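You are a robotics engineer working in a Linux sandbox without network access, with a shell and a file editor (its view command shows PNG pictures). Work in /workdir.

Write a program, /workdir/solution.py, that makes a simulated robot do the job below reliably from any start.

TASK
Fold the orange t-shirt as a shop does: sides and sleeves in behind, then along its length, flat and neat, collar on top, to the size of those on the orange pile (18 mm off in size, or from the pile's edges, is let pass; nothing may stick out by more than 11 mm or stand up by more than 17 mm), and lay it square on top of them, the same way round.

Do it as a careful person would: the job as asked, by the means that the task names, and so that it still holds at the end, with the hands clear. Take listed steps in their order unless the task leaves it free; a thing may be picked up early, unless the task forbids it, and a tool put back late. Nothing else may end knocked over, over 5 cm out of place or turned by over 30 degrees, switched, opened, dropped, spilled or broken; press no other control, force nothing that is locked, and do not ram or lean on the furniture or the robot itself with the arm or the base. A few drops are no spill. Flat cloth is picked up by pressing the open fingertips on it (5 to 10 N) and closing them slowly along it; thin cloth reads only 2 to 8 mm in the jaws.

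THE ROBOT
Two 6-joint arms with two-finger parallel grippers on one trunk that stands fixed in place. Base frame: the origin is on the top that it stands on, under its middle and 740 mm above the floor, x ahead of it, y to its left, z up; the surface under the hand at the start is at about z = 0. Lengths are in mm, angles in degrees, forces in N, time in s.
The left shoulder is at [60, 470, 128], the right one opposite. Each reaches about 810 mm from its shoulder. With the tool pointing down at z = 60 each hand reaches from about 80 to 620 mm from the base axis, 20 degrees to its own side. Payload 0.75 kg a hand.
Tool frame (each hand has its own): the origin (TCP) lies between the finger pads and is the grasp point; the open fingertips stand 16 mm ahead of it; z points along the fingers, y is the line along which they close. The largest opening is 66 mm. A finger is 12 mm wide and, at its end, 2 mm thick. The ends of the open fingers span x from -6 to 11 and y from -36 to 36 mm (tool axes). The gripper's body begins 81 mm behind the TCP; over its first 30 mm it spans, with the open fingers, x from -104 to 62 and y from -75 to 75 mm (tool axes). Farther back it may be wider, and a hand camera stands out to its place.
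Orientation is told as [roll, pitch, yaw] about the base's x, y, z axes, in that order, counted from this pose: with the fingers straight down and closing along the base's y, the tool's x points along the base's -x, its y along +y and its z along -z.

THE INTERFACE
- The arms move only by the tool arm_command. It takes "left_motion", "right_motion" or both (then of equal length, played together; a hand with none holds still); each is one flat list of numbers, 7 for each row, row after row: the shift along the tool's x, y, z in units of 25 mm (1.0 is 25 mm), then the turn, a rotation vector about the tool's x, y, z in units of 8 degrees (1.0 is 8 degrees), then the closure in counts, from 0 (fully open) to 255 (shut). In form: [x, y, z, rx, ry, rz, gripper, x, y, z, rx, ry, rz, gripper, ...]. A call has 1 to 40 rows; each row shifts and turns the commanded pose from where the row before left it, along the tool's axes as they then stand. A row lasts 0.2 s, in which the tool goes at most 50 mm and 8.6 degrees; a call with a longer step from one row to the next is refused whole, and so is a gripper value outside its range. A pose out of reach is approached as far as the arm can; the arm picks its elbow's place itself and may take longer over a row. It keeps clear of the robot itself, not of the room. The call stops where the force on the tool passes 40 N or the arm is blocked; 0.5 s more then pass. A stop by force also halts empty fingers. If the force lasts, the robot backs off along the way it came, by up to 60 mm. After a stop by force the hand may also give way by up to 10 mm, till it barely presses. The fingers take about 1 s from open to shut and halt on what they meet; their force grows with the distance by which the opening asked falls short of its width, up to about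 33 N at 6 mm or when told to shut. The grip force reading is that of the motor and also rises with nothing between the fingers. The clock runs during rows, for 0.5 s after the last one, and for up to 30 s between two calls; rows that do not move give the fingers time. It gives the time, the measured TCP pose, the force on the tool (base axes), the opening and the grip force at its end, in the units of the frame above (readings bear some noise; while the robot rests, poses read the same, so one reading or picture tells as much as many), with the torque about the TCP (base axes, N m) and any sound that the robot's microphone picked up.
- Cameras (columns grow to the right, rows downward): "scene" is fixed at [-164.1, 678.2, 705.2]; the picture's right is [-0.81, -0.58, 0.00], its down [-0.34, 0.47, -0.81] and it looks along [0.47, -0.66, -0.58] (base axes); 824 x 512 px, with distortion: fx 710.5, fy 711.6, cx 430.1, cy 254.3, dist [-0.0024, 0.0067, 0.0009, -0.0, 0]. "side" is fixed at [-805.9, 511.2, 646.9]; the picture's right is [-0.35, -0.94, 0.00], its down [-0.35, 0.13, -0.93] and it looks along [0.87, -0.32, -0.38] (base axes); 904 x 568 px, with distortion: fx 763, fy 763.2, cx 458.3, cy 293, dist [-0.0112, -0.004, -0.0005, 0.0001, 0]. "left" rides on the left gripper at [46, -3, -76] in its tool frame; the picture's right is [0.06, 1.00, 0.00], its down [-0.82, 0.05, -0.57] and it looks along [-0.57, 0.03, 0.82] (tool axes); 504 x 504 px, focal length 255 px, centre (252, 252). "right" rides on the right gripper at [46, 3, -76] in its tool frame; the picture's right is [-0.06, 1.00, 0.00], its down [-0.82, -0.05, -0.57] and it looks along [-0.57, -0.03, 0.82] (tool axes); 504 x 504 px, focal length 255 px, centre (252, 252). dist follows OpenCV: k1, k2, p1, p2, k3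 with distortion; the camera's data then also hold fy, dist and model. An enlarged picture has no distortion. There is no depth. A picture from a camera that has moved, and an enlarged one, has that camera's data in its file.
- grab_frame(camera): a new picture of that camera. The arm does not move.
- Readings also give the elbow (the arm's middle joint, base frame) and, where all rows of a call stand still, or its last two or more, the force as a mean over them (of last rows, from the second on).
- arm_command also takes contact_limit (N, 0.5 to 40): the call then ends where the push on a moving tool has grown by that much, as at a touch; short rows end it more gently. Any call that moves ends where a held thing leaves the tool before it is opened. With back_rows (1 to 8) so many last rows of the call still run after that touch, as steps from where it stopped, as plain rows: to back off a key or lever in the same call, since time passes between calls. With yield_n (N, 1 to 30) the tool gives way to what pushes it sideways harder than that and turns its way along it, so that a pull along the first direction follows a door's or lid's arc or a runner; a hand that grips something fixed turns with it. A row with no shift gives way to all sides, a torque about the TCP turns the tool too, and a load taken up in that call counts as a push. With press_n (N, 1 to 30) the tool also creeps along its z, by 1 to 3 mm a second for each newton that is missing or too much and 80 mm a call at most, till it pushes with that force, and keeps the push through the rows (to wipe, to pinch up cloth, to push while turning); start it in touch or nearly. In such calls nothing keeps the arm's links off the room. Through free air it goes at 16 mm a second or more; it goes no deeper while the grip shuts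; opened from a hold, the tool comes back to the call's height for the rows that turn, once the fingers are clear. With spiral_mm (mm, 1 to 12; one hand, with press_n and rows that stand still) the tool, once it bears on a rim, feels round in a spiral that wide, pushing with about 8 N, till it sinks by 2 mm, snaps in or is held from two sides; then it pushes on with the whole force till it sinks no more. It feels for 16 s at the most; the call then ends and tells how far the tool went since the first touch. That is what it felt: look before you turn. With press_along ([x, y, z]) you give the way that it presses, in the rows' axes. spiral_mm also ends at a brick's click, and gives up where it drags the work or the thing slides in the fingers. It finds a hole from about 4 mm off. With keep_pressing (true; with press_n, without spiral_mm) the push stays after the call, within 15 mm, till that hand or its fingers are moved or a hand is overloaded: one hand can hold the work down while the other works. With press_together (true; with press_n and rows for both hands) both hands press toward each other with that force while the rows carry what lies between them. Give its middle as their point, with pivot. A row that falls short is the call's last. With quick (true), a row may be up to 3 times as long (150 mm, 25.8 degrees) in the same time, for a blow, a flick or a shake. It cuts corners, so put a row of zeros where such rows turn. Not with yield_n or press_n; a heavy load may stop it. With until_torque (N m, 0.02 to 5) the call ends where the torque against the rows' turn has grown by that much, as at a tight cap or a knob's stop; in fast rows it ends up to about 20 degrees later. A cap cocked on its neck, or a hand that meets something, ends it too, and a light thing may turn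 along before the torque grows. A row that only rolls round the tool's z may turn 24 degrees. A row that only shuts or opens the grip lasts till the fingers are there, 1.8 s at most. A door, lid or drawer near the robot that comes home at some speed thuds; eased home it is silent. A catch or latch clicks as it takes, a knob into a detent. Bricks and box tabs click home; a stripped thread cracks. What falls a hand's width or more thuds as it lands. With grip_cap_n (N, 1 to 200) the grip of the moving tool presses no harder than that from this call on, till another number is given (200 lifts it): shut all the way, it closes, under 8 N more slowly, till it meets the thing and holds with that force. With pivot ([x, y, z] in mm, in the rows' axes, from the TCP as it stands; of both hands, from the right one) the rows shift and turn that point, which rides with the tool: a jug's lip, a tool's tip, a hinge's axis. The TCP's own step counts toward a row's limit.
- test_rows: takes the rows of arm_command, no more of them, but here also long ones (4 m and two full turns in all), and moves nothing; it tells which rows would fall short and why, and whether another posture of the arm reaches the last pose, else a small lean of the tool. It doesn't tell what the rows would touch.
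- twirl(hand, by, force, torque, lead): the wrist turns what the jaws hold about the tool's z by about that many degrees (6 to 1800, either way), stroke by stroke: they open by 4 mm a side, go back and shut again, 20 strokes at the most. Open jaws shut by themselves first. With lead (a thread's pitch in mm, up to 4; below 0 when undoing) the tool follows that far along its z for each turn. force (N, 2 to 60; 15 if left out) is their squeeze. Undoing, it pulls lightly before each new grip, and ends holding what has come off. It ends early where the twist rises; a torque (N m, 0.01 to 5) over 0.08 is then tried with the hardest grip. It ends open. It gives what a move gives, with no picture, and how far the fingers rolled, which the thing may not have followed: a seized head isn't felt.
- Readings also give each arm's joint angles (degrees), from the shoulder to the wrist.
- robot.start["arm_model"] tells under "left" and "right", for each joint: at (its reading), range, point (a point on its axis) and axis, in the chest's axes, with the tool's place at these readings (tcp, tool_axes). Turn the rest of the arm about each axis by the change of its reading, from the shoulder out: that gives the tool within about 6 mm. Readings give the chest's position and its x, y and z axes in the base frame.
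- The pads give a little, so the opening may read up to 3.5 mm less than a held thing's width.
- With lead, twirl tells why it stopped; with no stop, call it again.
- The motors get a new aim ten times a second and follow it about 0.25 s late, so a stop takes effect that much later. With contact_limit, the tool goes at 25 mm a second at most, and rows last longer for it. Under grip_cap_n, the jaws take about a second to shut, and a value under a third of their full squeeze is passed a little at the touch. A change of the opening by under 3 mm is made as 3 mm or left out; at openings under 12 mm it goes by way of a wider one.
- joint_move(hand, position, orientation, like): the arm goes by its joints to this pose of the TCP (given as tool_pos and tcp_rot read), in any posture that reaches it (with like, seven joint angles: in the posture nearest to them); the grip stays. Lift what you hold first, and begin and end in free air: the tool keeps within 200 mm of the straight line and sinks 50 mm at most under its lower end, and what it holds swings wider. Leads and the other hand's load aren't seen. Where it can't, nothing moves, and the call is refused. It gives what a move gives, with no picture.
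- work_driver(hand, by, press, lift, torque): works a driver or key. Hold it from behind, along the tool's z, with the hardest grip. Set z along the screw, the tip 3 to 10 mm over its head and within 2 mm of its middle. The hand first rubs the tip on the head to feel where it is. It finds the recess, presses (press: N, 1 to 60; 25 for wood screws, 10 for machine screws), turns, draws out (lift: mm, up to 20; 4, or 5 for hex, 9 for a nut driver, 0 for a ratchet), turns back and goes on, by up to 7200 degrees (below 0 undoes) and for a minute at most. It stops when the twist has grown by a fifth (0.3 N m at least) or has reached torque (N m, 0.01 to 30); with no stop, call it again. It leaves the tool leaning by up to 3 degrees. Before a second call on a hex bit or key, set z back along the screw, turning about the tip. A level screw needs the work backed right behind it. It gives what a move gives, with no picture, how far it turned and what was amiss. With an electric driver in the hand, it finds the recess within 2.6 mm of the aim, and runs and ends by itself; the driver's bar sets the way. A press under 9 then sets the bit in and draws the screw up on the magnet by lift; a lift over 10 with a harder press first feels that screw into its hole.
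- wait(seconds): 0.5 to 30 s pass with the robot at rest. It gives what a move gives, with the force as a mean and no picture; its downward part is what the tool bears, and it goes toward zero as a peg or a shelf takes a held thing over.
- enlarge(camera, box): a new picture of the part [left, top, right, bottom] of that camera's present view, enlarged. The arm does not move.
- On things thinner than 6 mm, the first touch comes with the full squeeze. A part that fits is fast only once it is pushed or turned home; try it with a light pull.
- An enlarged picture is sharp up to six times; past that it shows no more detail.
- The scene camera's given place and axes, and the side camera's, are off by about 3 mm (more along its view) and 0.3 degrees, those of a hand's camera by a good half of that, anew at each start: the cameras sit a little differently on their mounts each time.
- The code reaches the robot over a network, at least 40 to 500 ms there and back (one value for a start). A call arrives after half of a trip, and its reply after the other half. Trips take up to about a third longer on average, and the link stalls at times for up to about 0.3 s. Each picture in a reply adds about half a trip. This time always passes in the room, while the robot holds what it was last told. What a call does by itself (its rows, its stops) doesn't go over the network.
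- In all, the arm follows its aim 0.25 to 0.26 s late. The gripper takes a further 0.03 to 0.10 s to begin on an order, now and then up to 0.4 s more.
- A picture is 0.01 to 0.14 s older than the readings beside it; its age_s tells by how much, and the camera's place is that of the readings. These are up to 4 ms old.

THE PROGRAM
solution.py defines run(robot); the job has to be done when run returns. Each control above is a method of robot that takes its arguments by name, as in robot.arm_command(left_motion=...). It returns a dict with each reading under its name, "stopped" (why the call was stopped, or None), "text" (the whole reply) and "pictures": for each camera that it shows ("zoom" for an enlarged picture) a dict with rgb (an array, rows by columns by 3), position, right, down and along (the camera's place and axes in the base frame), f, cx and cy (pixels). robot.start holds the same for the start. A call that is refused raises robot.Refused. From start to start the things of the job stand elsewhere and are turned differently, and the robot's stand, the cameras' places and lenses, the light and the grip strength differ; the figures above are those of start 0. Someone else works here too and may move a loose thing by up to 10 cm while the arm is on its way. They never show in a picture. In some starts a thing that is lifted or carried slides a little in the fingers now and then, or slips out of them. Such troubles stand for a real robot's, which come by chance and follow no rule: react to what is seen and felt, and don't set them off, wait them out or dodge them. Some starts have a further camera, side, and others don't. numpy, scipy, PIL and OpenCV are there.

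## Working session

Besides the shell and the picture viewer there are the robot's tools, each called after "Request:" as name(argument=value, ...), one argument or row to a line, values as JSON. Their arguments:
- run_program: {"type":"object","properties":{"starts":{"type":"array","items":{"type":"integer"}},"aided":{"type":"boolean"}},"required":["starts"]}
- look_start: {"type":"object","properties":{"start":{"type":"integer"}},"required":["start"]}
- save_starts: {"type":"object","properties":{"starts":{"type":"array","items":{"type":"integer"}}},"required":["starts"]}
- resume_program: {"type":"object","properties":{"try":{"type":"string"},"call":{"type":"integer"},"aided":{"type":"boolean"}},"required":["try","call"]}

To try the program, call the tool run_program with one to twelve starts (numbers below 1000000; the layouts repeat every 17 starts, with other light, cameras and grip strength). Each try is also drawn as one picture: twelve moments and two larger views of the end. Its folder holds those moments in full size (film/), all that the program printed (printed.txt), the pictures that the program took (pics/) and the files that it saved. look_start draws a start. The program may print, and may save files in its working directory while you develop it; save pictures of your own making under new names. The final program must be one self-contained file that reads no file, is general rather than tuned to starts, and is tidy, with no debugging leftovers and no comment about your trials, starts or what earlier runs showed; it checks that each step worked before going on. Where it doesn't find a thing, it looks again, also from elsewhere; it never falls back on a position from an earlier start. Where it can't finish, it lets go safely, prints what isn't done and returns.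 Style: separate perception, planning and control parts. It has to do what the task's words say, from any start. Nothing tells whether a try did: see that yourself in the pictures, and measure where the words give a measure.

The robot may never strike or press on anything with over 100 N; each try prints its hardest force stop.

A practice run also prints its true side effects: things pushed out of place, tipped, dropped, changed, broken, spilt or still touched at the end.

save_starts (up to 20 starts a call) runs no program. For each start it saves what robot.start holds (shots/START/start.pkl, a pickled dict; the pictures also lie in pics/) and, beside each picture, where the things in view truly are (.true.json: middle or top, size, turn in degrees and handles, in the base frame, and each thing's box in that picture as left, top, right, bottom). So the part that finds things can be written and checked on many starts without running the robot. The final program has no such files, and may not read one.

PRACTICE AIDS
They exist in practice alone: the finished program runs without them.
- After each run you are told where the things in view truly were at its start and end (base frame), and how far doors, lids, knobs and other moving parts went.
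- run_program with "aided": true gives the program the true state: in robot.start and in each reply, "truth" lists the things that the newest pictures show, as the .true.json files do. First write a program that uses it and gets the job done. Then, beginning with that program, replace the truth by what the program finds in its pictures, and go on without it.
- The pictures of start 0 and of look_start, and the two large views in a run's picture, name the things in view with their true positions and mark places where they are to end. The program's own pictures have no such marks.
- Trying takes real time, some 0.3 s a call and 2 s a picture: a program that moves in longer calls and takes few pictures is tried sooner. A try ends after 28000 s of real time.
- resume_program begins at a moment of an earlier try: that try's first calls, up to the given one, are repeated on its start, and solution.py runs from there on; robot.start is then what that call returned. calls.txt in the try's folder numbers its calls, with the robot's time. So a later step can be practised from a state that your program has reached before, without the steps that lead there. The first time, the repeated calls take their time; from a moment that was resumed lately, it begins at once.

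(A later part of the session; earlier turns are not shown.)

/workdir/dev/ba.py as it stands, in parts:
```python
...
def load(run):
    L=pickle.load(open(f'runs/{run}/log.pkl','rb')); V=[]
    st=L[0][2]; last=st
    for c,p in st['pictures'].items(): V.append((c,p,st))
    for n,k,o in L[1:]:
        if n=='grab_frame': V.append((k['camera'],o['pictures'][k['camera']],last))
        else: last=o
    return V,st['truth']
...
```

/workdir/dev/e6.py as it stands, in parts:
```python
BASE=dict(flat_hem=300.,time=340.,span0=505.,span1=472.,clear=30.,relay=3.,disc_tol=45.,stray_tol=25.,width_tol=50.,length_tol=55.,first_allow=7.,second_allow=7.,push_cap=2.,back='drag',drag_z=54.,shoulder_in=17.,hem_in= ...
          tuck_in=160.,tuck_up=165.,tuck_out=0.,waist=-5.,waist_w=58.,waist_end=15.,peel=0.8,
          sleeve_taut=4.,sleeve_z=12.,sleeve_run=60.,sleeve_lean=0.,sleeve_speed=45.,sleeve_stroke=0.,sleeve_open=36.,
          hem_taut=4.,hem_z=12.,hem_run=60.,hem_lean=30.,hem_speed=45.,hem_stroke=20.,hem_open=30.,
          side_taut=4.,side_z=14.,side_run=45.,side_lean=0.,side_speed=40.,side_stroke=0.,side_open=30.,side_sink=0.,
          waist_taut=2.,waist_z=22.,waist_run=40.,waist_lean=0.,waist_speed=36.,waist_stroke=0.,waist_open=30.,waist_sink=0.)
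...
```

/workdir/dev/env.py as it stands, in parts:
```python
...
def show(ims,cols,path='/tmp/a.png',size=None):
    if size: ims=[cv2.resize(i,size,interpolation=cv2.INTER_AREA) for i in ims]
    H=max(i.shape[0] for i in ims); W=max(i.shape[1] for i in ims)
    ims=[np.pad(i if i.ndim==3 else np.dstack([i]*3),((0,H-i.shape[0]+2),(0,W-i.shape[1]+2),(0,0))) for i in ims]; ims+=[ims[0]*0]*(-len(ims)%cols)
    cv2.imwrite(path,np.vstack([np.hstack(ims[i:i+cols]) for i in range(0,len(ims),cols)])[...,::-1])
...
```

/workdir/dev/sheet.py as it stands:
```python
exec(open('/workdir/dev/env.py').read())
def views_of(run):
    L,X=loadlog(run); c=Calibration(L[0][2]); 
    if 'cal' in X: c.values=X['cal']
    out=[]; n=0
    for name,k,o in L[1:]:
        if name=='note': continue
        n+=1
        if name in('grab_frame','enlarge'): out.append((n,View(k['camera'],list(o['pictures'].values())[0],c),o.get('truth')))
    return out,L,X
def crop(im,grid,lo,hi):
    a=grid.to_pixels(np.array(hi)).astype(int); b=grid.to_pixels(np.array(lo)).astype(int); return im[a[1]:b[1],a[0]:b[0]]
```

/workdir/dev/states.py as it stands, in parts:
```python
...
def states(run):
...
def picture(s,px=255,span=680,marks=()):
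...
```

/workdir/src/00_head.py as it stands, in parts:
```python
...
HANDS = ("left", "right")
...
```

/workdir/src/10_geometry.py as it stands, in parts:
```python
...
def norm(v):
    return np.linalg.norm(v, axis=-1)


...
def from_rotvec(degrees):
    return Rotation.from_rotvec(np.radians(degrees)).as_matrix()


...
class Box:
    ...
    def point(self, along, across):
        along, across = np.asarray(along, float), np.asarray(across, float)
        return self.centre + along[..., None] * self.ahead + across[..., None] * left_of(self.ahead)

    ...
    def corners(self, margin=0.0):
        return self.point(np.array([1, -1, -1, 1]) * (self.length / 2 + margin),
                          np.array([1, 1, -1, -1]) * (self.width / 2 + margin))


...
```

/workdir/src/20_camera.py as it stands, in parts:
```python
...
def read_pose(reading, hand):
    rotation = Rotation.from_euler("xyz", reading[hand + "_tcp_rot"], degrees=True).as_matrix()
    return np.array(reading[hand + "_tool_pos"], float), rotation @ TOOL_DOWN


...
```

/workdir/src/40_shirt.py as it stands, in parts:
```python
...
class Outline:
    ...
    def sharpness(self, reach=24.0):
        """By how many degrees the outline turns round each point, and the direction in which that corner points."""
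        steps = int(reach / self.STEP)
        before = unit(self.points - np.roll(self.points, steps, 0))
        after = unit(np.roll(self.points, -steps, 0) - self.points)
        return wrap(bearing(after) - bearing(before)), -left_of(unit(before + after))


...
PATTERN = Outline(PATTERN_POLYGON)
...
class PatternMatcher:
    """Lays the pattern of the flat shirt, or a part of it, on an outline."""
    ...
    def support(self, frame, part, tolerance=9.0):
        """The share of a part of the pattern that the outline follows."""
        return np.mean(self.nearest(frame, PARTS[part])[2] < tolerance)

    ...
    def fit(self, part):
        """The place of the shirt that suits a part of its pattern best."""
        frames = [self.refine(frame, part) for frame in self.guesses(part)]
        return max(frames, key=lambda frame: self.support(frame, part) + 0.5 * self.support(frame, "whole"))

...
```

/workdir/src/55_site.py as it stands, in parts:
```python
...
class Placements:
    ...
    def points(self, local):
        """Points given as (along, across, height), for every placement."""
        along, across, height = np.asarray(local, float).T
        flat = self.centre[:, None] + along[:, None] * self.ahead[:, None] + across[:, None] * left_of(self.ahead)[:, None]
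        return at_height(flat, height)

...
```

```bash
cd /workdir; for f in dev/e7.py dev/t_common.py dev/tb.sh dev/mock.py dev/s5.py dev/build.sh dev/env.py dev/states.py dev/recog.py /tmp/t.py; do echo "=== $f"; cat $f | cut -c1-260; done; ls runs | tr '\n' ' '; df -h /workdir | tail -1
```

```text
=== dev/e7.py
exec_=None
def restore(rec):
    import types
    S=STATE; st=dict(S['start']); now=rec.start
    for p in st['pictures'].values(): p['rgb']=np.zeros((568,904,3) if p['f']>740 else (512,824,3),'u1')
    rec.start=st; job=Job(rec); rig=job.rig
    rig.calibration.values=np.array(S['cal']); rig.reading=S['reading']; rig.aim={h:(np.array(a[0]),Rotation.from_matrix(np.array(a[1])).as_matrix()) for h,a in S['aim'].items()}
    rig.closure={h:0 for h in HANDS}
    mk=lambda d:Pile(**{k:np.array(v) if isinstance(v,list) else v for k,v in d.items()})
    job.pile,job.home=mk(S['pile']),mk(S['home']); job.site=Site(np.array(S['table']),job.pile,job.reach)
    rec.extra['cal']=rig.calibration.values; rec.extra['pile']=vars(job.pile); rec.extra['start']=S['start']
    return job
def snap(job,tag,centre,half=200.,zs=(0.,70.)):
    rig=job.rig
    for name,pic in rig.robot.start['pictures'].items():
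        if name in HANDS: continue
        v=View(name,pic,rig.calibration); px=v.project(np.vstack([at_height(centre[:2]+heading(np.arange(0,360,30.))*half,z) for z in zs])); H,W=v.rgb.shape[:2]
        lo,hi=np.maximum(px.min(0),0),np.minimum(px.max(0),[W,H])
        if (hi-lo>40).all(): rig.zoom(name,[*lo,*hi])
    trace('snap',tag)
def mid(job): return (job.rig.tip('left')+job.rig.tip('right'))/2
def orbit(job,box,z=50.):
    """Close pictures of a packet from above and from its sides."""
    rig=job.rig
    job.hands.look_at(spots_around([box.centre],150.,z),2); trace('snap','top'); truth()
    snap(job,'end',box.centre,170.)
def experiment(rec):
    global trace, truth, V
    trace=rec.note
    def truth():
        for t in rec.truth or []:
            if t['name']=='orange t-shirt': rec.note('truth',np.array(t['own_corners']+[t['neck']]),100*t['lies_open'],t['top_z'])
            elif t['name'].startswith('folded'): rec.note('ptruth',np.array(t['centre']),t['yaw']+90)
    V=dict(BASE); job=restore(rec)
    try: trial(job)
    except Trouble as t: print('trouble',t)
=== dev/t_common.py
STRIP=Box(np.array([333.4,-132.0]),heading(-128.9),480.,212.)
def part(paths,a,b): return {h:Path(p.tcp[a:b],p.axes[a:b]) for h,p in paths.items()}
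def grab(job,poses,opening,limits,rows=6):
    H,rig=job.hands,job.rig
    force=H.press(poses,opening,limits); rig.fingers({h:SHUT for h in poses},rows=rows); H.holding|=set(poses)
    trace('pinched',opening,*[x for h in poses for x in (h,H.aim_error(h,poses[h]),rig.gap(h),tilt_and_spin(poses[h][1])[0],force[h])])
    print('gaps',opening,limits,[(rig.gap(h),round(force[h])) for h in poses])
def air_fold(job,w=64.,at=-5.,force=13.,opening=66.,snaps=('hanging',),rows=6,speed=36.,stroke=0.,release=30.,**v):
    H,rig=job.hands,job.rig; s=STRIP; V.update(v)
    grasp=Grasp(BY_WAIST,at_height(s.point(*pair(at,w).T),0.),bearing(s.ahead),True)
    paths=plan_stacking(grasp,job.site.on_left,s,job.pile)
    grab(job,{h:(p.tcp[0],p.axes[0]) for h,p in paths.items()},opening,force,rows)
    if 'hanging' in snaps: H.carry(part(paths,0,15),speed); snap(job,'hanging',mid(job),160.,(40.,330.)); H.carry(part(paths,14,None),speed)
    else: H.carry(paths,speed)
    rig.shift({h:H.aim_error(h,(p.tcp[-1],p.axes[-1])) for h,p in paths.items()},speed=10.,rest=1)
    print('held',[rig.gap(h) for h in paths],[job.pile.local(rig.tip(h)).round() for h in paths])
    H.let_go(opening=release,stroke=-stroke*job.pile.ahead)
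    orbit(job,job.pile)
=== dev/tb.sh
#!/bin/bash
cd /workdir; dev/build.sh dev/rec.py dev/base.py ${S:-dev/s5.py} dev/e7.py dev/t_common.py /tmp/t.py
=== dev/mock.py
# dry run of solution.py's trial on a kinematic mock
import os,sys; os.chdir('/tmp'); src=open('/workdir/solution.py').read(); exec(src)
class Mock:
    class Refused(Exception): pass
    def __init__(s):
        s.start=dict(pictures={},text='',stopped=None); s.P={h:(np.array(a[0]),Rotation.from_matrix(np.array(a[1])).as_matrix()) for h,a in STATE['aim'].items()}; s.g={h:66. for h in HANDS}; s.t=0; s.off=np.array(STATE['cal'])
    def rd(s):
        o=dict(stopped=None,text='',time_s=round(s.t,1),pictures={})
        for k,(h,(p,A)) in enumerate(s.P.items()):
            t,B=forward(h,inverse(h,p,A)+s.off[k]); up=max(2-(t+TIP*B[:,2])[2]+abs(B[2,1])*s.g[h]/2,0)
            o[h+'_tool_pos']=(p+up*UP).round(1).tolist(); o[h+'_tcp_rot']=Rotation.from_matrix(A@TOOL_DOWN).as_euler('xyz',degrees=True).tolist(); o[h+'_wrist_force']=[0,0,round(2.5*up,1)]; o[h+'_finger_gap']=max(s.g[h],5.)
        return o
    def wait(s,**k): return s.rd()
    def arm_command(s,**k):
        lim=3 if k.get('quick') else 1; sp={h:arm_spheres(h,*s.P[h]) for h in HANDS}
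        for n,h in enumerate(HANDS):
            if h+'_motion' not in k: continue
            R=np.array(k[h+'_motion']).reshape(-1,7); assert len(R)<=40; L=[s.P[h]]
            for r in R:
                assert norm(r[:3])*25<=50*lim and norm(r[3:6])*8<=8.6*lim
                p,A=L[-1]; L.append((p+A@r[:3]*25,A@from_rotvec(r[3:6]*8)))
            s.P[h]=L[-1]; P=straight_path(*L); q=inverse(h,P.tcp,P.axes); s.g[h]=66*(1-R[-1,6]/255); rows=len(R)
            P=Path(*forward(h,q+s.off[n])); sp[h]=arm_spheres(h,P.tcp,P.axes)
            if joint_slack(q).min()<-3: print('slack',s.t,h,q[joint_slack(q).argmin()].round())
            if clearance(P.tcp,P.axes).min()<0: print('clearance',s.t,h,clearance(P.tcp,P.axes).min())
        if arms_gap(*sp.values()).min()<5: print('arms gap',round(s.t),arms_gap(*sp.values()).min())
        s.t+=rows*.2+.7; return s.rd()
    def grab_frame(s,camera): return dict(pictures={camera:STATE['start']['pictures'][camera]})
    def enlarge(s,camera,box): return dict(pictures={'zoom':STATE['start']['pictures'][camera]})
m=Mock(); run(m); print('sim s',m.t); print(''.join(l[:200] for l in open('/tmp/trace.txt') if l.startswith('#') and 'snap' not in l))
=== dev/s5.py
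STATE= {'start': {'stopped': None, 'time_s': 0.0, 'left_tool_pos': [281.7, 62.3, 267.7], 'left_tcp_rot': [0.9, 0.4, -0.4], 'left_wrist_force': [-0.1, 0.1, -0.6], 'left_wrist_torque': [0.03, -0.01, 0.0], 'left_finger_gap': 66.0, 'left_gripper_force': 0.0, 'left
# stack [[381.7, -164.5, 0.0], [291.4, -91.7, 0.0]] [333.4, -132.0] -128.9 [264.6, 243.5] -170.3
=== dev/build.sh
#!/bin/bash
cd /workdir; cat src/*.py "$@" > solution.py; python3 -c "
import ast;ast.parse(open('solution.py').read())"; date
=== dev/env.py
import glob,pickle,sys,time,os,json
for _f in sorted(glob.glob('/workdir/src/*.py')): exec(compile(open(_f).read(),_f,'exec'))
np.set_printoptions(precision=1,suppress=True,linewidth=200)
def show(ims,cols,path='/tmp/a.png',size=None):
    if size: ims=[cv2.resize(i,size,interpolation=cv2.INTER_AREA) for i in ims]
    H=max(i.shape[0] for i in ims); W=max(i.shape[1] for i in ims)
    ims=[np.pad(i if i.ndim==3 else np.dstack([i]*3),((0,H-i.shape[0]+2),(0,W-i.shape[1]+2),(0,0))) for i in ims]; ims+=[ims[0]*0]*(-len(ims)%cols)
    cv2.imwrite(path,np.vstack([np.hstack(ims[i:i+cols]) for i in range(0,len(ims),cols)])[...,::-1])
def label(im,t,pos=(4,14)):
    im=np.ascontiguousarray(im); cv2.putText(im,str(t),pos,0,0.45,(0,0,0),3); cv2.putText(im,str(t),pos,0,0.45,(255,255,0),1); return im
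def loadlog(run):
    d=glob.glob(f'/workdir/runs/{run}')[0]
    L,X=pickle.load(open(d+'/log.pkl','rb'))
    for n,k,o in L:
        if n!='note':
            for p in o['pictures'].values(): p['rgb']=cv2.imdecode(np.frombuffer(p['rgb'],'u1'),1)
    return L,X
=== dev/states.py
# cache of all real inspections: top views with truth
exec(open('/workdir/dev/tops.py').read().split("if __name__")[0])
def states(run):
    f=f'/tmp/states_{run}.pkl'
    if not os.path.exists(f):
        out=[]
        for i in inspections(run):
            t=[t for t in i['truth'] or [] if t['name']=='orange t-shirt']; top=TopView(i['views'],pile=i['pile']); top.views=top.detail=None
            out.append(dict(run=run,call=i['call'],tag=i['tag'],top=top,pile=i['pile'],truth=t[0] if t else None))
        pickle.dump(out,open(f,'wb'))
    return pickle.load(open(f,'rb'))
def allstates(pat): return [s for r in sorted(glob.glob('/workdir/runs/'+pat)) for s in states(r.split('/')[-1])]
def picture(s,px=255,span=680,marks=()):
    top=s['top']; P=top.grid.points()[top.mask]; c=(P.min(0)+P.max(0))/2; g=Grid(c-span/2,c+span/2,span/(px-1))
    im=cv2.remap(cv2.GaussianBlur(top.rgb,(0,0),0.5),top.grid.to_pixels(g.points()).astype('f4'),None,1)[:px,:px]; im=np.clip(im*(215/np.percentile(top.rgb[top.mask][:,0],70)),0,255).astype('u1')
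    pt=lambda p:tuple(g.to_pixels(np.array(p,float)).round().astype(int).tolist())
    if s.get('truth'):
        for p,col in zip(s['truth']['own_corners']+[s['truth']['neck']],[(0,0,255)]*2+[(0,200,0)]*2+[(255,0,255)]): cv2.circle(im,pt(p),3,col,-1)
    for m,col in marks:
        if np.ndim(m)==1: cv2.circle(im,pt(m),6,col,1)
        else: cv2.polylines(im,[np.array([pt(p) for p in m],np.int32)],True,col,1)
    return label(im,f"{s['run'].replace('_start',':')} {s['call']} {s['tag']}")
=== dev/recog.py
exec(open('/workdir/dev/states.py').read()); exec(open('/workdir/dev/e6.py').read()); V=BASE
import multiprocessing as mp
S=[s for p in sys.argv[1:] for r in sorted(glob.glob('/workdir/runs/'+p)) if os.path.exists(r+'/log.pkl') for s in states(r.split('/')[-1]) if s['tag'] in('shake','lay','spread','hem','sleeve','trouble')]
def go(k):
    s=S[k]; n=Sighting(s['top']); marks=[]
    for g in spreading_grasps(n)[:2]:
        for p in g.points: marks.append((p[:2],(0,255,255) if g.hold is BY_HEM else (255,255,255)))
    return label(picture(s,150,720,marks),'c '*bool(n.collar)+(f'h{n.hem.width:.0f} ' if n.hem else '')+'UP '*n.face_up+'FLAT'*n.flat,(4,145))
with mp.get_context('fork').Pool(2) as p: show(p.map(go,range(len(S))),10)
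=== /tmp/t.py
def trial(job): air_fold(job,w=78.,at=-8.,force=12.,rows=7,waist_end=30.)
002_start1 003_start0 004_start13 004_start2 004_start5 004_start8 005_start0 005_start10 005_start13 005_start15 005_start7 005_start9 006_start17 006_start18 006_start19 006_start20 006_start21 006_start22 006_start23 006_start24 006_start25 006_start26 006_start27 006_start28 007_start29 007_start30 007_start31 007_start32 007_start33 009_start41 009_start43 009_start44 009_start49 009_start58 009_start60 009_start61 009_start66 009_start75 009_start77 009_start78 009_start83 010_start0 011_start1 012_start0 012_start1 012_start12 012_start13 012_start14 012_start3 012_start4 012_start41 012_start43 012_start5 012_start6 012_start8 013_start0 013_start12 013_start13 013_start14 013_start3 013_start4 013_start43 013_start6 014_start0 014_start1 014_start12 014_start13 014_start14 014_start15 014_start3 014_start4 014_start5 014_start6 014_start8 014_start9 015_start5 016_start5 017_start5 /dev/vda        252G  5.1G   77G   7% /
```

```bash
cd /workdir; grep -h -o "\['.*" runs/01[2-7]*/trace.txt | sed 's/[-0-9.]\+/N/g' | cut -c1-330 | sort | uniq -c | sort -rn | head -20; echo; grep -h -o "STOP .*" runs/01[2-7]*/trace.txt | sed 's/[-0-9.]\+/N/g'| cut -c1-200 | sort | uniq -c | sort -rn | head; python3 - <<'E'
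import pickle,glob
for r in ['014_start0','014_start3','014_start4','014_start1']:
    L,X=pickle.load(open(f'runs/{r}/log.pkl','rb')); n=0
    for name,k,o in L:
        if name in('note','start'): continue
        n+=1
        if 'out of reach' in o.get('text','') or o.get('stopped'):
            print(r,n,[l for l in o['text'].split('\n') if not l.startswith(('time_s','left_','right_','chest'))], o.get('stopped'))
E
```

```text
     21 ['stops so far: N']
     13 ['stopped in row N (left hand): the held thing left the tool; the commanded pose is now the measured one']
      7 ['stops so far: N, the hardest at N N']
      3 ['stopped in row N (right hand): the held thing left the tool; the commanded pose is now the measured one']
      3 ['collar'] False (N, N, False, 'l', False) (N, N, False, 'r', False)
      2 ['right hand out of reach, approached as far as the arm can: row N (row N: joint N at its end (N is at the shoulder); short by N mm and N degrees)']
      2 ['left hand out of reach, approached as far as the arm can: row N (row N: the arm is stretched; short by N mm and N degrees)']
      1 ['stops so far: N, the hardest at N N', 'stopped in row N (left hand): the force on the tool passed its limit at N N (the readings are from after the stop) (hand on the other arm); the commanded pose is now the measured one']
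      1 ['left hand out of reach, approached as far as the arm can: row N (row N: joint N at its end (N is at the shoulder); short by N mm and N degrees)']
      1 ['hem'] True (N, N, False, 'r', False) (N, N, False, 'r', False) (N, N, False, 'l', False) (N, N, False, 'l', False) (N, N, False, 'r', False)
      1 ['hem'] False (N, N, True, 'l', False)
      1 ['hem'] False (N, N, False, 'r', False) (N, N, True, 'l', False) (N, N, False, 'l', False)
      1 ['hem'] False (N, N, False, 'r', False) (N, N, False, 'r', False) (N, N, False, 'l', False) (N, N, False, 'l', False)
      1 ['hem'] False (N, N, False, 'r', False) (N, N, False, 'l', False) (N, N, False, 'l', False) (N, N, False, 'r', False)
      1 ['hem'] False (N, N, False, 'r', False) (N, N, False, 'l', False)
      1 ['hem'] False (N, N, False, 'l', False) (N, N, True, 'r', False) (N, N, False, 'r', False)
      1 ['hem'] False (N, N, False, 'l', False) (N, N, False, 'l', False)
      1 ['hem'] False (N, N, False, 'l', False)
      1 ['front'], 'run_up': N}
      1 ['end'], 'tow_lift': N, 'flap_z': N, 'half_z': N}

     13 STOP stopped in row N (left hand): the held thing left the tool; the commanded pose is now the measured one ['stopped in row N (left hand): the held thing left the tool; the commanded pose is now the 
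      3 STOP stopped in row N (right hand): the held thing left the tool; the commanded pose is now the measured one ['stopped in row N (right hand): the held thing left the tool; the commanded pose is now th
      1 STOP stopped in row N (right hand): the arm was blocked (arm near the robot's body); the commanded pose is now the measured one ["right hand out of reach, approached as far as the arm can: row N (row 
      1 STOP stopped in row N (left hand): the force on the tool passed its limit at N N (the readings are from after the stop) (hand on the other arm); the commanded pose is now the measured one ['stops so f
014_start0 68 ["left hand out of reach, approached as far as the arm can: row 35 (row 35: the arm would meet the robot's body; short by 3.0 mm and 0.0 degrees)", "left joints allow a turn about the tool's z of: [0.0, -180.0]", "right joints allow a turn about the tool's z of: [180.0, -160.0]"] None
014_start0 84 ['right hand out of reach, approached as far as the arm can: row 20 (row 20: joint 6 at its end (1 is at the shoulder); short by 10.0 mm and 1.0 degrees)', "left joints allow a turn about the tool's z of: [110.0, -230.0]", "right joints allow a turn about the tool's z of: [0.0, -350.0]"] None
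014_start3 26 ['left hand out of reach, approached as far as the arm can: row 17 (row 17: the arm is stretched; short by 4.0 mm and 2.0 degrees)', "left joints allow a turn about the tool's z of: [250.0, -100.0]"] None
014_start3 107 ["right joints allow a turn about the tool's z of: [150.0, -190.0]", 'stopped in row 3 (right hand): the held thing left the tool; the commanded pose is now the measured one'] stopped in row 3 (right hand): the held thing left the tool; the commanded pose is now the measured one
014_start3 154 ['left hand out of reach, approached as far as the arm can: row 1 (row 1: the arm is stretched; short by 4.0 mm and 0.0 degrees)', "left joints allow a turn about the tool's z of: [90.0, -250.0]", "right joints allow a turn about the tool's z of: [210.0, -130.0]"] None
014_start4 23 ["left joints allow a turn about the tool's z of: [220.0, -120.0]", 'stopped in row 3 (left hand): the held thing left the tool; the commanded pose is now the measured one'] stopped in row 3 (left hand): the held thing left the tool; the commanded pose is now the measured one
014_start4 61 ["left joints allow a turn about the tool's z of: [100.0, -250.0]", 'stopped in row 3 (left hand): the held thing left the tool; the commanded pose is now the measured one'] stopped in row 3 (left hand): the held thing left the tool; the commanded pose is now the measured one
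014_start4 113 ["left joints allow a turn about the tool's z of: [110.0, -230.0]", "right joints allow a turn about the tool's z of: [240.0, -110.0]", 'stopped in row 4 (left hand): the held thing left the tool; the commanded pose is now the measured one'] stopped in row 4 (left hand): the held thing left the tool; the commanded pose is now the measured one
014_start4 140 ["right hand out of reach, approached as far as the arm can: row 1 (row 1: the arm would meet the robot's body; short by 1.0 mm and 4.0 degrees)", "right joints allow a turn about the tool's z of: [0.0, -80.0]", 'stops so far: 1', "stopped in row 1 (right hand): the arm was blocked (arm near the robot's body); the commanded pose is now the measured one"] stopped in row 1 (right hand): the arm was blocked (arm near the robot's body); the commanded pose is now the measured one
014_start1 22 ["left joints allow a turn about the tool's z of: [100.0, -240.0]", 'stopped in row 3 (left hand): the held thing left the tool; the commanded pose is now the measured one'] stopped in row 3 (left hand): the held thing left the tool; the commanded pose is now the measured one
```

```bash
cd /workdir; cat > /tmp/q.py <<'E'
exec(open('/workdir/dev/env.py').read())
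for r,at in [('014_start0',84),('014_start0',68),('014_start3',26),('014_start3',154)]:
    L,X=pickle.load(open(f'runs/{r}/log.pkl','rb')); n=0; aim={h:read_pose(L[0][2],h) for h in HANDS}; out=[]
    for name,k,o in L:
        if name in('note','start'): continue
        n+=1
        if name!='arm_command': continue
        for h in HANDS:
            if h+'_motion' in k:
                p,A=aim[h]; R=np.array(k[h+'_motion']).reshape(-1,7)
                for row in R: p,A=p+A@row[:3]*25,A@from_rotvec(row[3:6]*8)
                aim[h]=(p,A)
                if o['stopped'] or 'press_n' in k: aim[h]=read_pose(o,h)
                if at-3<=n<=at+14: out.append(f"{n}{h[0]}/{len(R)}:{(read_pose(o,h)[0]-aim[h][0]).round().astype(int).tolist()}")
    print(r,at,' '.join(out)); print()
E
python3 /tmp/q.py; sed -n '/^10[3-9] /p' runs/014_start3/trace.txt | cut -c1-220;  sed -n '/^13[7-9] \|^14[0-2] /p' runs/014_start4/trace.txt | cut -c1-220
```

```text
014_start0 84 81l/3:[9, -3, 5] 81r/3:[-1, 4, 4] 82r/2:[0, 5, 7] 83l/5:[7, -3, 4] 83r/5:[0, 3, 6] 84l/35:[364, 90, 337] 84r/35:[379, 104, 322] 85l/14:[504, 86, 150] 86l/4:[491, 81, 141] 87l/4:[447, 85, 141] 88l/7:[376, 83, 169] 89r/17:[306, 97, -266] 90r/4:[302, 97, -266] 91r/4:[236, 65, -205] 92r/7:[23, -30, -249] 93l/13:[170, 90, 214] 93r/13:[-124, -117, 149] 96l/6:[299, 92, 302] 96r/6:[-68, -89, 81]

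014_start0 68 65l/4:[6, -1, 5] 65r/4:[0, 3, 8] 66r/2:[0, 4, 10] 67l/5:[5, -3, 4] 67r/5:[0, 6, 9] 68l/35:[5, -3, 3] 68r/35:[3, 0, 3] 69r/4:[2, 1, 2] 70r/6:[-1, -3, -14] 71l/4:[5, -3, 2] 72l/4:[0, -2, -2] 73l/16:[-2, 0, 1] 73r/16:[3, -1, -14] 76l/8:[3, -1, 2] 76r/8:[-1, 0, -2] 79l/9:[6, -1, -5] 79r/9:[-4, 3, 0] 80l/3:[8, -3, 3] 80r/3:[-2, 3, 3] 81l/3:[9, -3, 5] 81r/3:[-1, 4, 4] 82r/2:[0, 5, 7]

014_start3 26 23l/2:[9, -9, 14] 24l/2:[10, -11, 15] 25l/5:[10, -11, 14] 26l/32:[-139, -435, 503] 27l/16:[-50, -847, 243] 28l/4:[-51, -846, 239] 29l/4:[-63, -787, 261] 30l/7:[-98, -548, 30] 31l/13:[-150, -348, 330] 31r/13:[-2, 4, -4] 34l/6:[-112, -550, 401] 34r/6:[1, 3, -3] 37l/13:[-38, -904, 313] 37r/13:[4, 1, 3] 38l/3:[-32, -935, 296] 39l/4:[-25, -954, 281] 40l/5:[-22, -952, 281]

014_start3 154 151l/4:[-34, -886, 155] 151r/4:[0, 2, 5] 152l/5:[-35, -887, 155] 152r/5:[0, 2, 4] 153l/34:[-40, -909, 209] 153r/34:[-2, 3, -1] 154l/4:[-39, -909, 202] 154r/4:[-2, 2, -2] 155l/6:[-51, -855, 231] 155r/6:[-2, -2, -19] 156l/11:[-137, -405, 381] 156r/11:[2, 4, -7] 159l/7:[-151, -309, 268] 159r/7:[4, -6, -9]

103 arm_command rows=15 t=222.5 real=4 {'quick': True} l:[336.5, 450.7, 258.3] F[6.0, -1.2, 4.3] g66.0 r:[154.1, -172.6, 70.0] F[0.9, -0.7, 1.9] g32.9
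104 arm_command rows=3 t=223.7 real=2 {} r:[154.3, -172.9, 35.0] F[0.5, 0.9, 3.3] g32.9
105 arm_command rows=3 t=224.9 real=9 {} r:[152.9, -173.3, 20.0] F[2.1, 0.3, 20.3] g32.2
106 arm_command rows=2 t=225.9 real=6 {} r:[152.8, -173.4, 20.0] F[2.0, 0.8, 14.2] g32.4
107 arm_command rows=5 t=228.1 real=18 {} r:[149.7, -171.5, 20.2] F[1.1, 3.0, 4.4] g8.3 STOP stopped in row 3 (right hand): the held thing left the tool; the commanded pose is now the measured one ['stopped in row 3 (rig
108 arm_command rows=33 t=235.5 real=69 {} r:[-26.8, -329.2, 88.1] F[1.1, 1.2, 3.1] g3.0
109 arm_command rows=8 t=237.7 real=19 {'quick': True} l:[280.8, 123.2, 363.3] F[-5.6, 8.7, -8.9] g66.0
137 arm_command rows=2 t=318.8 real=7 {} l:[267.5, -152.0, 16.3] F[6.6, -9.5, 8.8] g33.0
138 arm_command rows=5 t=325.9 real=38 {} l:[263.0, -152.8, 15.1] F[2.2, -5.9, 7.5] g7.3
139 arm_command rows=4 t=328.2 real=12 {} r:[-23.9, -341.0, 79.3] F[0.7, 0.9, -2.2] g35.6
140 arm_command rows=5 t=329.1 real=4 {} r:[-23.9, -341.0, 79.3] F[-0.8, 0.2, -0.1] g35.6 STOP stopped in row 1 (right hand): the arm was blocked (arm near the robot's body); the commanded pose is now the measured one ["
141 arm_command rows=8 t=331.4 real=13 {'quick': True} r:[332.0, -455.5, 255.0] F[-5.2, -1.1, -4.4] g35.6 ['stops so far: 1']
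142 arm_command rows=32 t=338.7 real=44 {} l:[215.1, 503.4, 82.3] F[1.0, 0.3, 4.3] g3.4 ['stops so far: 1']
```

```bash
cd /workdir; OMP_NUM_THREADS=1 python3 dev/recog.py '014*' && python3 -c "
import cv2;print(cv2.imread('/tmp/a.png').shape)"; cat dev/seq.py | head -30; cat dev/tops.py | head -40
```

```text
(760, 1520, 3)
# usage: seq.py px run-globs : all inspections in rows
exec(open('/workdir/dev/states.py').read()); import multiprocessing as mp
px=int(sys.argv[1]); runs=[r.split('/')[-1] for p in sys.argv[2:] for r in sorted(glob.glob('/workdir/runs/'+p),key=lambda r:int(r.split('start')[1]))]
def go(r): return [picture({**s,'run':r.split('start')[1]},px,720) for s in states(r) if s['tag']!='tail' and s['top'].mask.sum()>100]
with mp.get_context('fork').Pool(2) as p: R=[r for r in p.map(go,runs,1) if r]
n=1560//(px+2); show([r[k] if k<len(r) else r[0]*0 for r in R for k in range(-(-len(r)//n)*n)],n)
# usage: tops.py run-glob... : sheets of the top views at each inspect
exec(open('/workdir/dev/sheet.py').read())
def inspections(run):
    L,X=loadlog(run); c=Calibration(L[0][2])
    if 'cal' in X: c.values=X['cal']
    pile=Pile(**X['pile']) if 'pile' in X else None
    views=[]; out=[]; n=0; truth=None
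    for name,k,o in L[1:]:
        if name!='note':
            n+=1
            if name in('grab_frame','enlarge'): views.append(View(k['camera'],list(o['pictures'].values())[0],c)); truth=o.get('truth')
        elif o.startswith(('inspect','tail')):
            w=o.split(); m=int(w[-1]); out.append(dict(call=n,tag=w[-2],views=views[-m:],truth=truth,pile=pile))
    return out
def draw(i,lo=(0,-400),hi=(760,400),scale=1.0,withpile=False):
    top=TopView(i['views'],pile=None if withpile else i['pile']); im=top.rgb.copy()
    t=[t for t in i['truth'] or [] if t['name']=='orange t-shirt']
    if t:
        for p,col in zip(t[0]['own_corners']+[t[0]['neck']],[(0,0,255)]*2+[(0,200,0)]*2+[(255,0,255)]):
            cv2.circle(im,tuple(top.grid.to_pixels(np.array(p)).round().astype(int).tolist()),4,col,-1)
    im=crop(im,top.grid,lo,hi)
    return cv2.resize(im,None,fx=scale,fy=scale,interpolation=cv2.INTER_AREA)
if __name__=='__main__':
    rows=[]
    for run in sys.argv[2:]:
        I=[i for i in inspections(run) if i['tag']!='tail']
        rows.append([label(draw(i,lo=(-20,-400),hi=(740,400),scale=float(sys.argv[1])),f"{run.split('start')[1]} {i['call']} {i['tag']}") for i in I])
    n=min(max(map(len,rows)),int(1560/(rows[0][0].shape[1]+2))); show([r[k] if k<len(r) else r[0]*0 for r in rows for k in range(-(-len(r)//n)*n)],n)
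```

View /tmp/a.png

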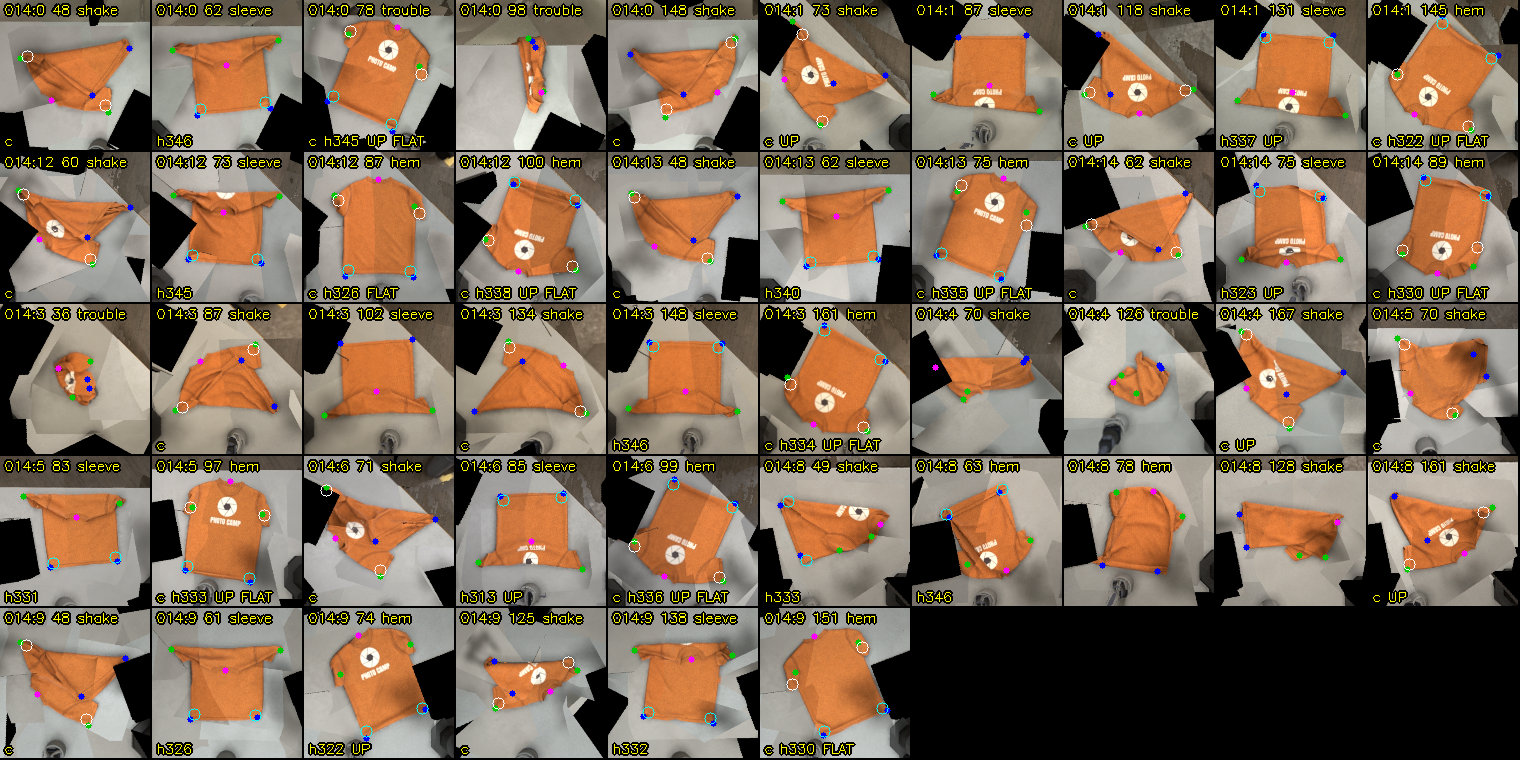

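```bash
cd /workdir; cat > /tmp/q.py <<'E'
import pickle,glob,numpy as np
for d in sorted(glob.glob('runs/0*/log.pkl')):
    L,X=pickle.load(open(d,'rb')); last={}; n=0; touched=False; out=[]
    for name,k,o in L:
        if name=='note':
            if o.startswith(('pinched','drag')): touched=True
            continue
        n+=1
        for t in o.get('truth') or []:
            c=np.array(t['centre'][:2]); nm=t['name']
            if nm in last and np.linalg.norm(c-last[nm][0])>15 and (nm!='orange t-shirt' or not touched): out.append((nm[:18],last[nm][1],n,round(float(np.linalg.norm(c-last[nm][0])))))
            last[nm]=(c,n)
    if out: print(d.split('/')[1],out[:4])
print(list(last))
E
python3 /tmp/q.py | cut -c1-230; cat runs/014_start5/printed.txt | head; ls runs/014_start5
```

```text
real 3078
calls.txt
film
film.png
log.pkl
pics
printed.txt
solution.py
trace.txtTraceback (most recent call last):
  File "/tmp/q.py", line 3, in <module>
    L,X=pickle.load(open(d,'rb')); last={}; n=0; touched=False; out=[]
    ^^^
ValueError: too many values to unpack (expected 2)
```

```bash
cd /workdir; cat > /tmp/q.py <<'E'
exec(open('/workdir/dev/states.py').read()); exec(open('/workdir/dev/e6.py').read()); V=BASE
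ims=[]
for r,c in [('014_start1',87),('014_start3',102),('014_start9',74),('014_start8',49),('014_start8',63),('014_start0',78)]:
    s=[s for s in states(r) if s['call']==c][0]; top=s['top']; m=PatternMatcher(top); o=m.outline
    sharp=o.sharpness(32.)[0]; cs=np.nonzero((sharp>40)&(sharp==ndimage.maximum_filter1d(sharp,13,mode='wrap')))[0]
    print(r,c,[(o.points[k].round().tolist(),round(sharp[k]),bool(o.real[k])) for k in cs], np.array(s['truth']['own_corners'])[:2,:2].tolist())
    f=m.fit('collar'); print('   collar',m.support(f,'collar',8.),m.support(f,'whole',16.))
    ims.append(picture(s,500,700,[(o.points,(0,255,255)),(f.point(*PATTERN.points.T),(255,255,255)),(s['pile'].corners(),(255,0,0))]))
show(ims,3)
E
python3 /tmp/q.py
```

```text
014_start1 87 [([454.0, 132.0], 68, False), ([154.0, 257.0], 113, True), ([116.0, 52.0], 46, True), ([104.0, -48.0], 72, True), ([76.0, -266.0], 127, True), ([163.0, -229.0], 69, True), ([449.0, -194.0], 81, True)] [[457.0, -196.0], [446.0, 132.0]]
   collar 0.5774647887323944 0.1610738255033557
014_start3 102 [([462.0, 236.0], 82, False), ([112.0, 315.0], 113, True), ([124.0, -206.0], 118, True), ([204.0, -159.0], 66, True), ([481.0, -106.0], 80, True)] [[482.0, -109.0], [463.0, 239.0]]
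   collar 0.36619718309859156 0.1476510067114094
014_start9 74 [([586.0, -64.0], 48, True), ([418.0, 123.0], 43, True), ([310.0, 98.0], 83, True), ([60.0, -52.0], 89, True), ([188.0, -347.0], 86, True), ([477.0, -288.0], 89, True)] [[57.0, -51.0], [195.0, -337.0]]
   collar 0.7887323943661971 0.44966442953020136
014_start8 49 [([524.0, 128.0], 74, True), ([205.0, 30.0], 83, True), ([308.0, -302.0], 51, True), ([437.0, -385.0], 85, True), ([474.0, -289.0], 90, True), ([486.0, -185.0], 137, True), ([489.0, -148.0], 113, True)] [[246.0, 43.0], [490.0, 141.0]]
   collar 0.7323943661971831 0.18791946308724833
014_start8 63 [([394.0, 225.0], 102, True), ([217.0, 143.0], 68, False), ([117.0, 121.0], 52, True), ([104.0, -103.0], 42, True), ([286.0, -227.0], 83, True), ([326.0, -180.0], 77, True), ([551.0, -84.0], 93, True)] [[509.0, -60.0], [388.0, 179.0]]
   collar 0.5915492957746479 0.2371364653243848
014_start0 78 [([570.0, 286.0], 44, True), ([491.0, 297.0], 48, True), ([222.0, 374.0], 84, True), ([72.0, 62.0], 85, True), ([317.0, -95.0], 78, True), ([425.0, -117.0], 48, True), ([558.0, -15.0], 45, True), ([603.0, 84.0], 50, True)] [[211.0, 376.0], [64.0, 63.0]]
   collar 1.0 0.6823266219239373
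```

View /tmp/a.png

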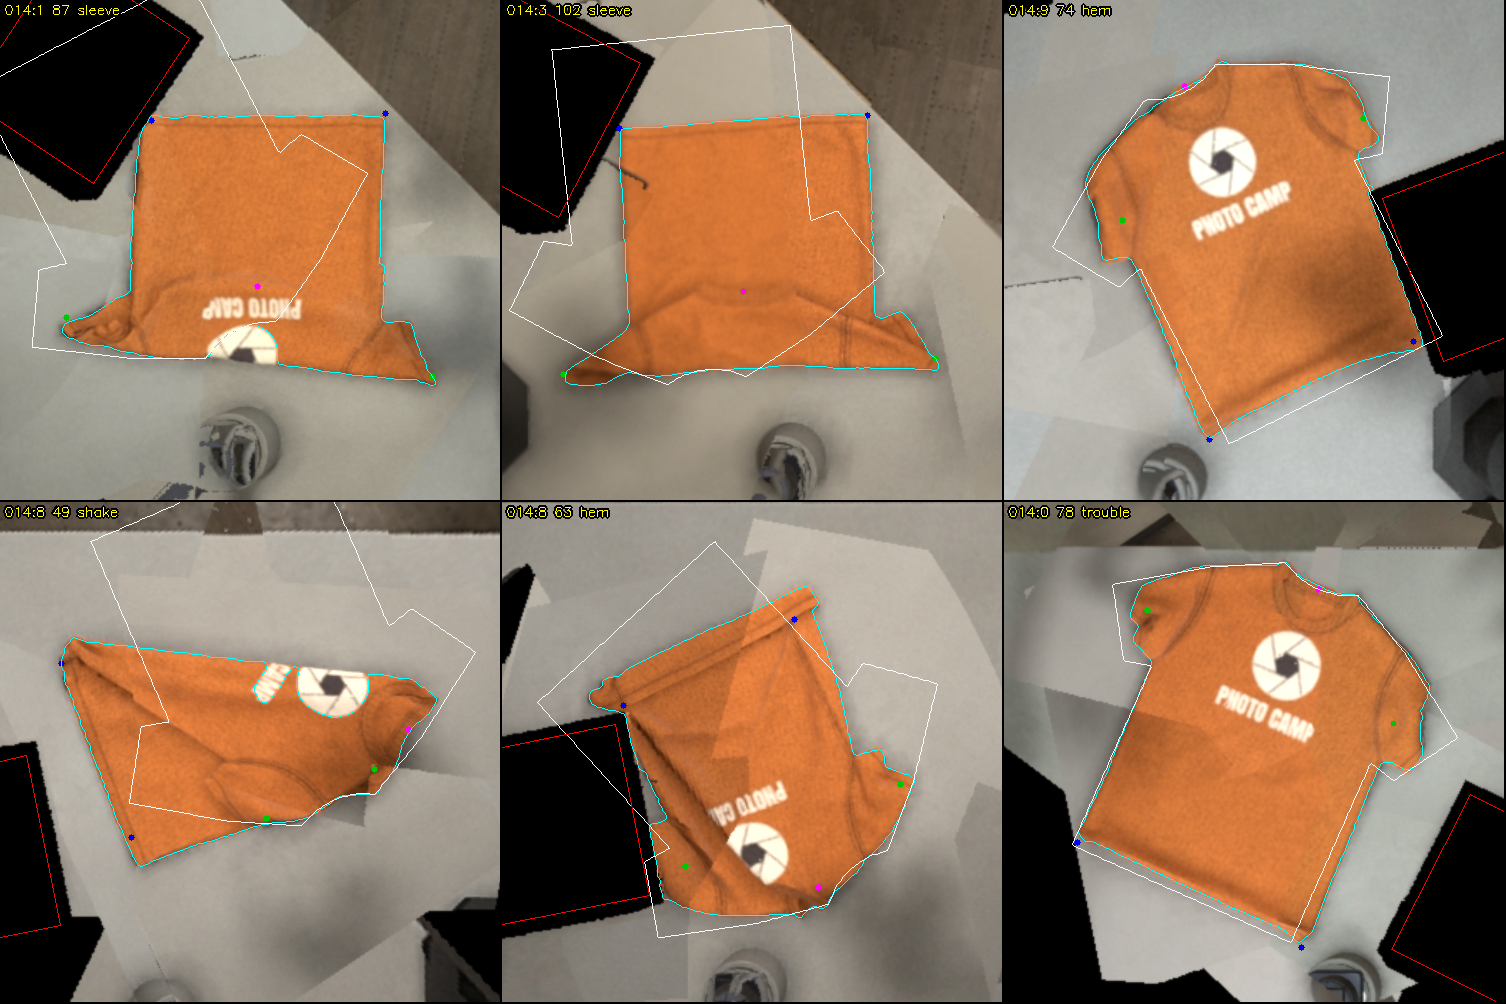

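```bash
cd /workdir; cat > /tmp/q.py <<'E'
import pickle,glob,numpy as np
for d in sorted(glob.glob('runs/0*/log.pkl')):
    P=pickle.load(open(d,'rb')); L=P[0] if len(P)==2 else P; last={}; n=0; touched=False; out=[]
    for name,k,o in L:
        if name=='note':
            if str(o).startswith(('pinch','drag')): touched=True
            continue
        n+=1
        for t in o.get('truth') or []:
            if 'centre' not in t: continue
            c=np.array(t['centre'][:2]); nm=t['name']
            if nm in last and np.linalg.norm(c-last[nm][0])>15 and (nm!='orange t-shirt' or not touched): out.append((nm[-8:],last[nm][1],n,round(float(np.linalg.norm(c-last[nm][0])))))
            last[nm]=(c,n)
    if out: print(d.split('/')[1],out[:4])
print(list(last)); print([t for t in o.get('truth') or []][:3] if isinstance(o,dict) else '')
L=pickle.load(open('runs/017_start5/log.pkl','rb'))[0]
print([e[2]['truth'] for e in L if e[0]!='note' and e[2].get('truth')][-1])
E
python3 /tmp/q.py | cut -c1-1500
```

```text
003_start0 [(' t-shirt', 10, 11, 36), (' t-shirt', 11, 12, 145)]
005_start10 [(' t-shirt', 1, 1, 18), (' t-shirt', 1, 5, 18), (' t-shirt', 5, 5, 18), (' t-shirt', 5, 6, 18)]
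005_start13 [(' t-shirt', 30, 34, 26), (' t-shirt', 34, 34, 39), (' t-shirt', 34, 35, 39), (' t-shirt', 35, 35, 39)]
006_start21 [(' t-shirt', 1, 1, 16), (' t-shirt', 1, 11, 16), (' t-shirt', 11, 11, 16), (' t-shirt', 11, 12, 16)]
006_start27 [(' t-shirt', 1, 1, 18), (' t-shirt', 1, 11, 18), (' t-shirt', 11, 11, 18), (' t-shirt', 11, 12, 18)]
009_start44 [(' t-shirt', 1, 1, 18), (' t-shirt', 1, 11, 18), (' t-shirt', 11, 11, 18), (' t-shirt', 11, 12, 18)]
009_start61 [(' t-shirt', 1, 1, 18), (' t-shirt', 1, 8, 18), (' t-shirt', 11, 11, 18), (' t-shirt', 11, 12, 18)]
009_start78 [(' t-shirt', 1, 1, 18), (' t-shirt', 1, 8, 18), (' t-shirt', 11, 11, 18), (' t-shirt', 11, 12, 18)]
012_start1 [(' t-shirt', 252, 253, 61), (' t-shirt', 253, 253, 20), (' t-shirt', 253, 254, 32), (' t-shirt', 254, 254, 20)]
012_start12 [(' t-shirt', 157, 158, 24)]
012_start3 [(' t-shirt', 72, 72, 17), (' t-shirt', 73, 73, 18), (' t-shirt', 74, 74, 18), (' t-shirt', 81, 81, 18)]
012_start4 [(' t-shirt', 1, 1, 16), (' t-shirt', 1, 11, 16), (' t-shirt', 11, 11, 16), (' t-shirt', 11, 12, 16)]
013_start0 [(' t-shirt', 4, 5, 112), (' t-shirt', 10, 11, 81)]
013_start12 [(' t-shirt', 3, 4, 101), (' t-shirt', 9, 10, 90), (' t-shirt', 10, 10, 19), (' t-shirt', 11, 11, 19)]
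013_start13 [(' t-shirt', 6, 7, 116), (' t-shirt', 12, 13, 58), (' t-shirt', 13, 13, 16), (' t-shirt', 14, 14, 16)]
013_start14 [(' t-shirt', 4, 5, 123), (' t-shirt', 5, 5, 19), (' t-shirt', 5, 6, 21), (' t-shirt', 6, 6, 19)]
013_start3 [(' t-shirt', 3, 4, 138), (' t-shirt', 9, 10, 89)]
013_start4 [(' t-shirt', 1, 1, 16), (' t-shirt', 1, 2, 16), (' t-shirt', 2, 2, 16), (' t-shirt', 3, 3, 16)]
013_start43 [(' t-shirt', 3, 4, 98), (' t-shirt', 9, 10, 88), (' t-shirt', 9, 10, 78), (' t-shirt', 10, 10, 24)]
013_start6 [(' t-shirt', 3, 4, 118), (' t-shirt', 13, 14, 87)]
014_start12 [(' t-shirt', 144, 145, 332), (' t-shirt', 145, 145, 16), (' t-shirt', 145, 146, 16), (' t-shirt', 146, 146, 16)]
014_start13 [(' t-shirt', 120, 121, 40), (' t-shirt', 121, 122, 17), (' t-shirt', 122, 122, 16), (' t-shirt', 122, 123, 16)]
014_start14 [(' t-shirt', 135, 136, 350), (' t-shirt', 147, 148, 18), (' t-shirt', 166, 167, 275), (' t-shirt', 183, 184, 25)]
014_start4 [(' t-shirt', 1, 1, 16), (' t-shirt', 1, 11, 16), (' t-shirt', 11, 11, 16), (' t-shirt', 11, 12, 16)]
014_start5 [(' t-shirt', 142, 143, 28), (' t-shirt', 159, 160, 15), (' t-shirt', 174, 175, 20)]
014_start6 [(' t-shirt', 73, 74, 38), (' t-shirt', 74, 74, 42), (' t-shirt', 75, 75, 15), (' t-shirt', 75, 76, 15)]
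017_start5 [(' t-shirt', 11, 12, 16)]
['orange t-shirt', 'folded orange t-shirt']

[{'name': 'orange t-shirt', 'centre': [275.0, 244.0, 55.0], 'corners': [[186.0, 110.0, 49.0], [395.0, 159.0, 66.0], [362.0, 359.0, 63.0], [141.0, 341.0, 46.0]], 'top_z': 78.0, 'own_corners': [[193.0, 168.0, 52.0], [192.0, 292.0, 46.0], [221.0, 243.0, 47.0], [239.0, 231.0, 46.0]], 'lies_open': 0.31, 'neck': [148.0, 228.0, 42.0]}, {'name': 'folded orange t-shirt', 'centre': [269.0, 240.0, 31.0], 'size': [215.0, 244.0, 21.0], 'yaw': 102.0, 'tilt': 0, 'foot_top_z': [21.0, 41.0]}, {'name': 'folded orange t-shirt', 'centre': [255.0, 241.0, 10.0], 'size': [215.0, 244.0, 21.0], 'yaw': 99.0, 'tilt': 0, 'foot_top_z': [-2.0, 22.0]}]
```

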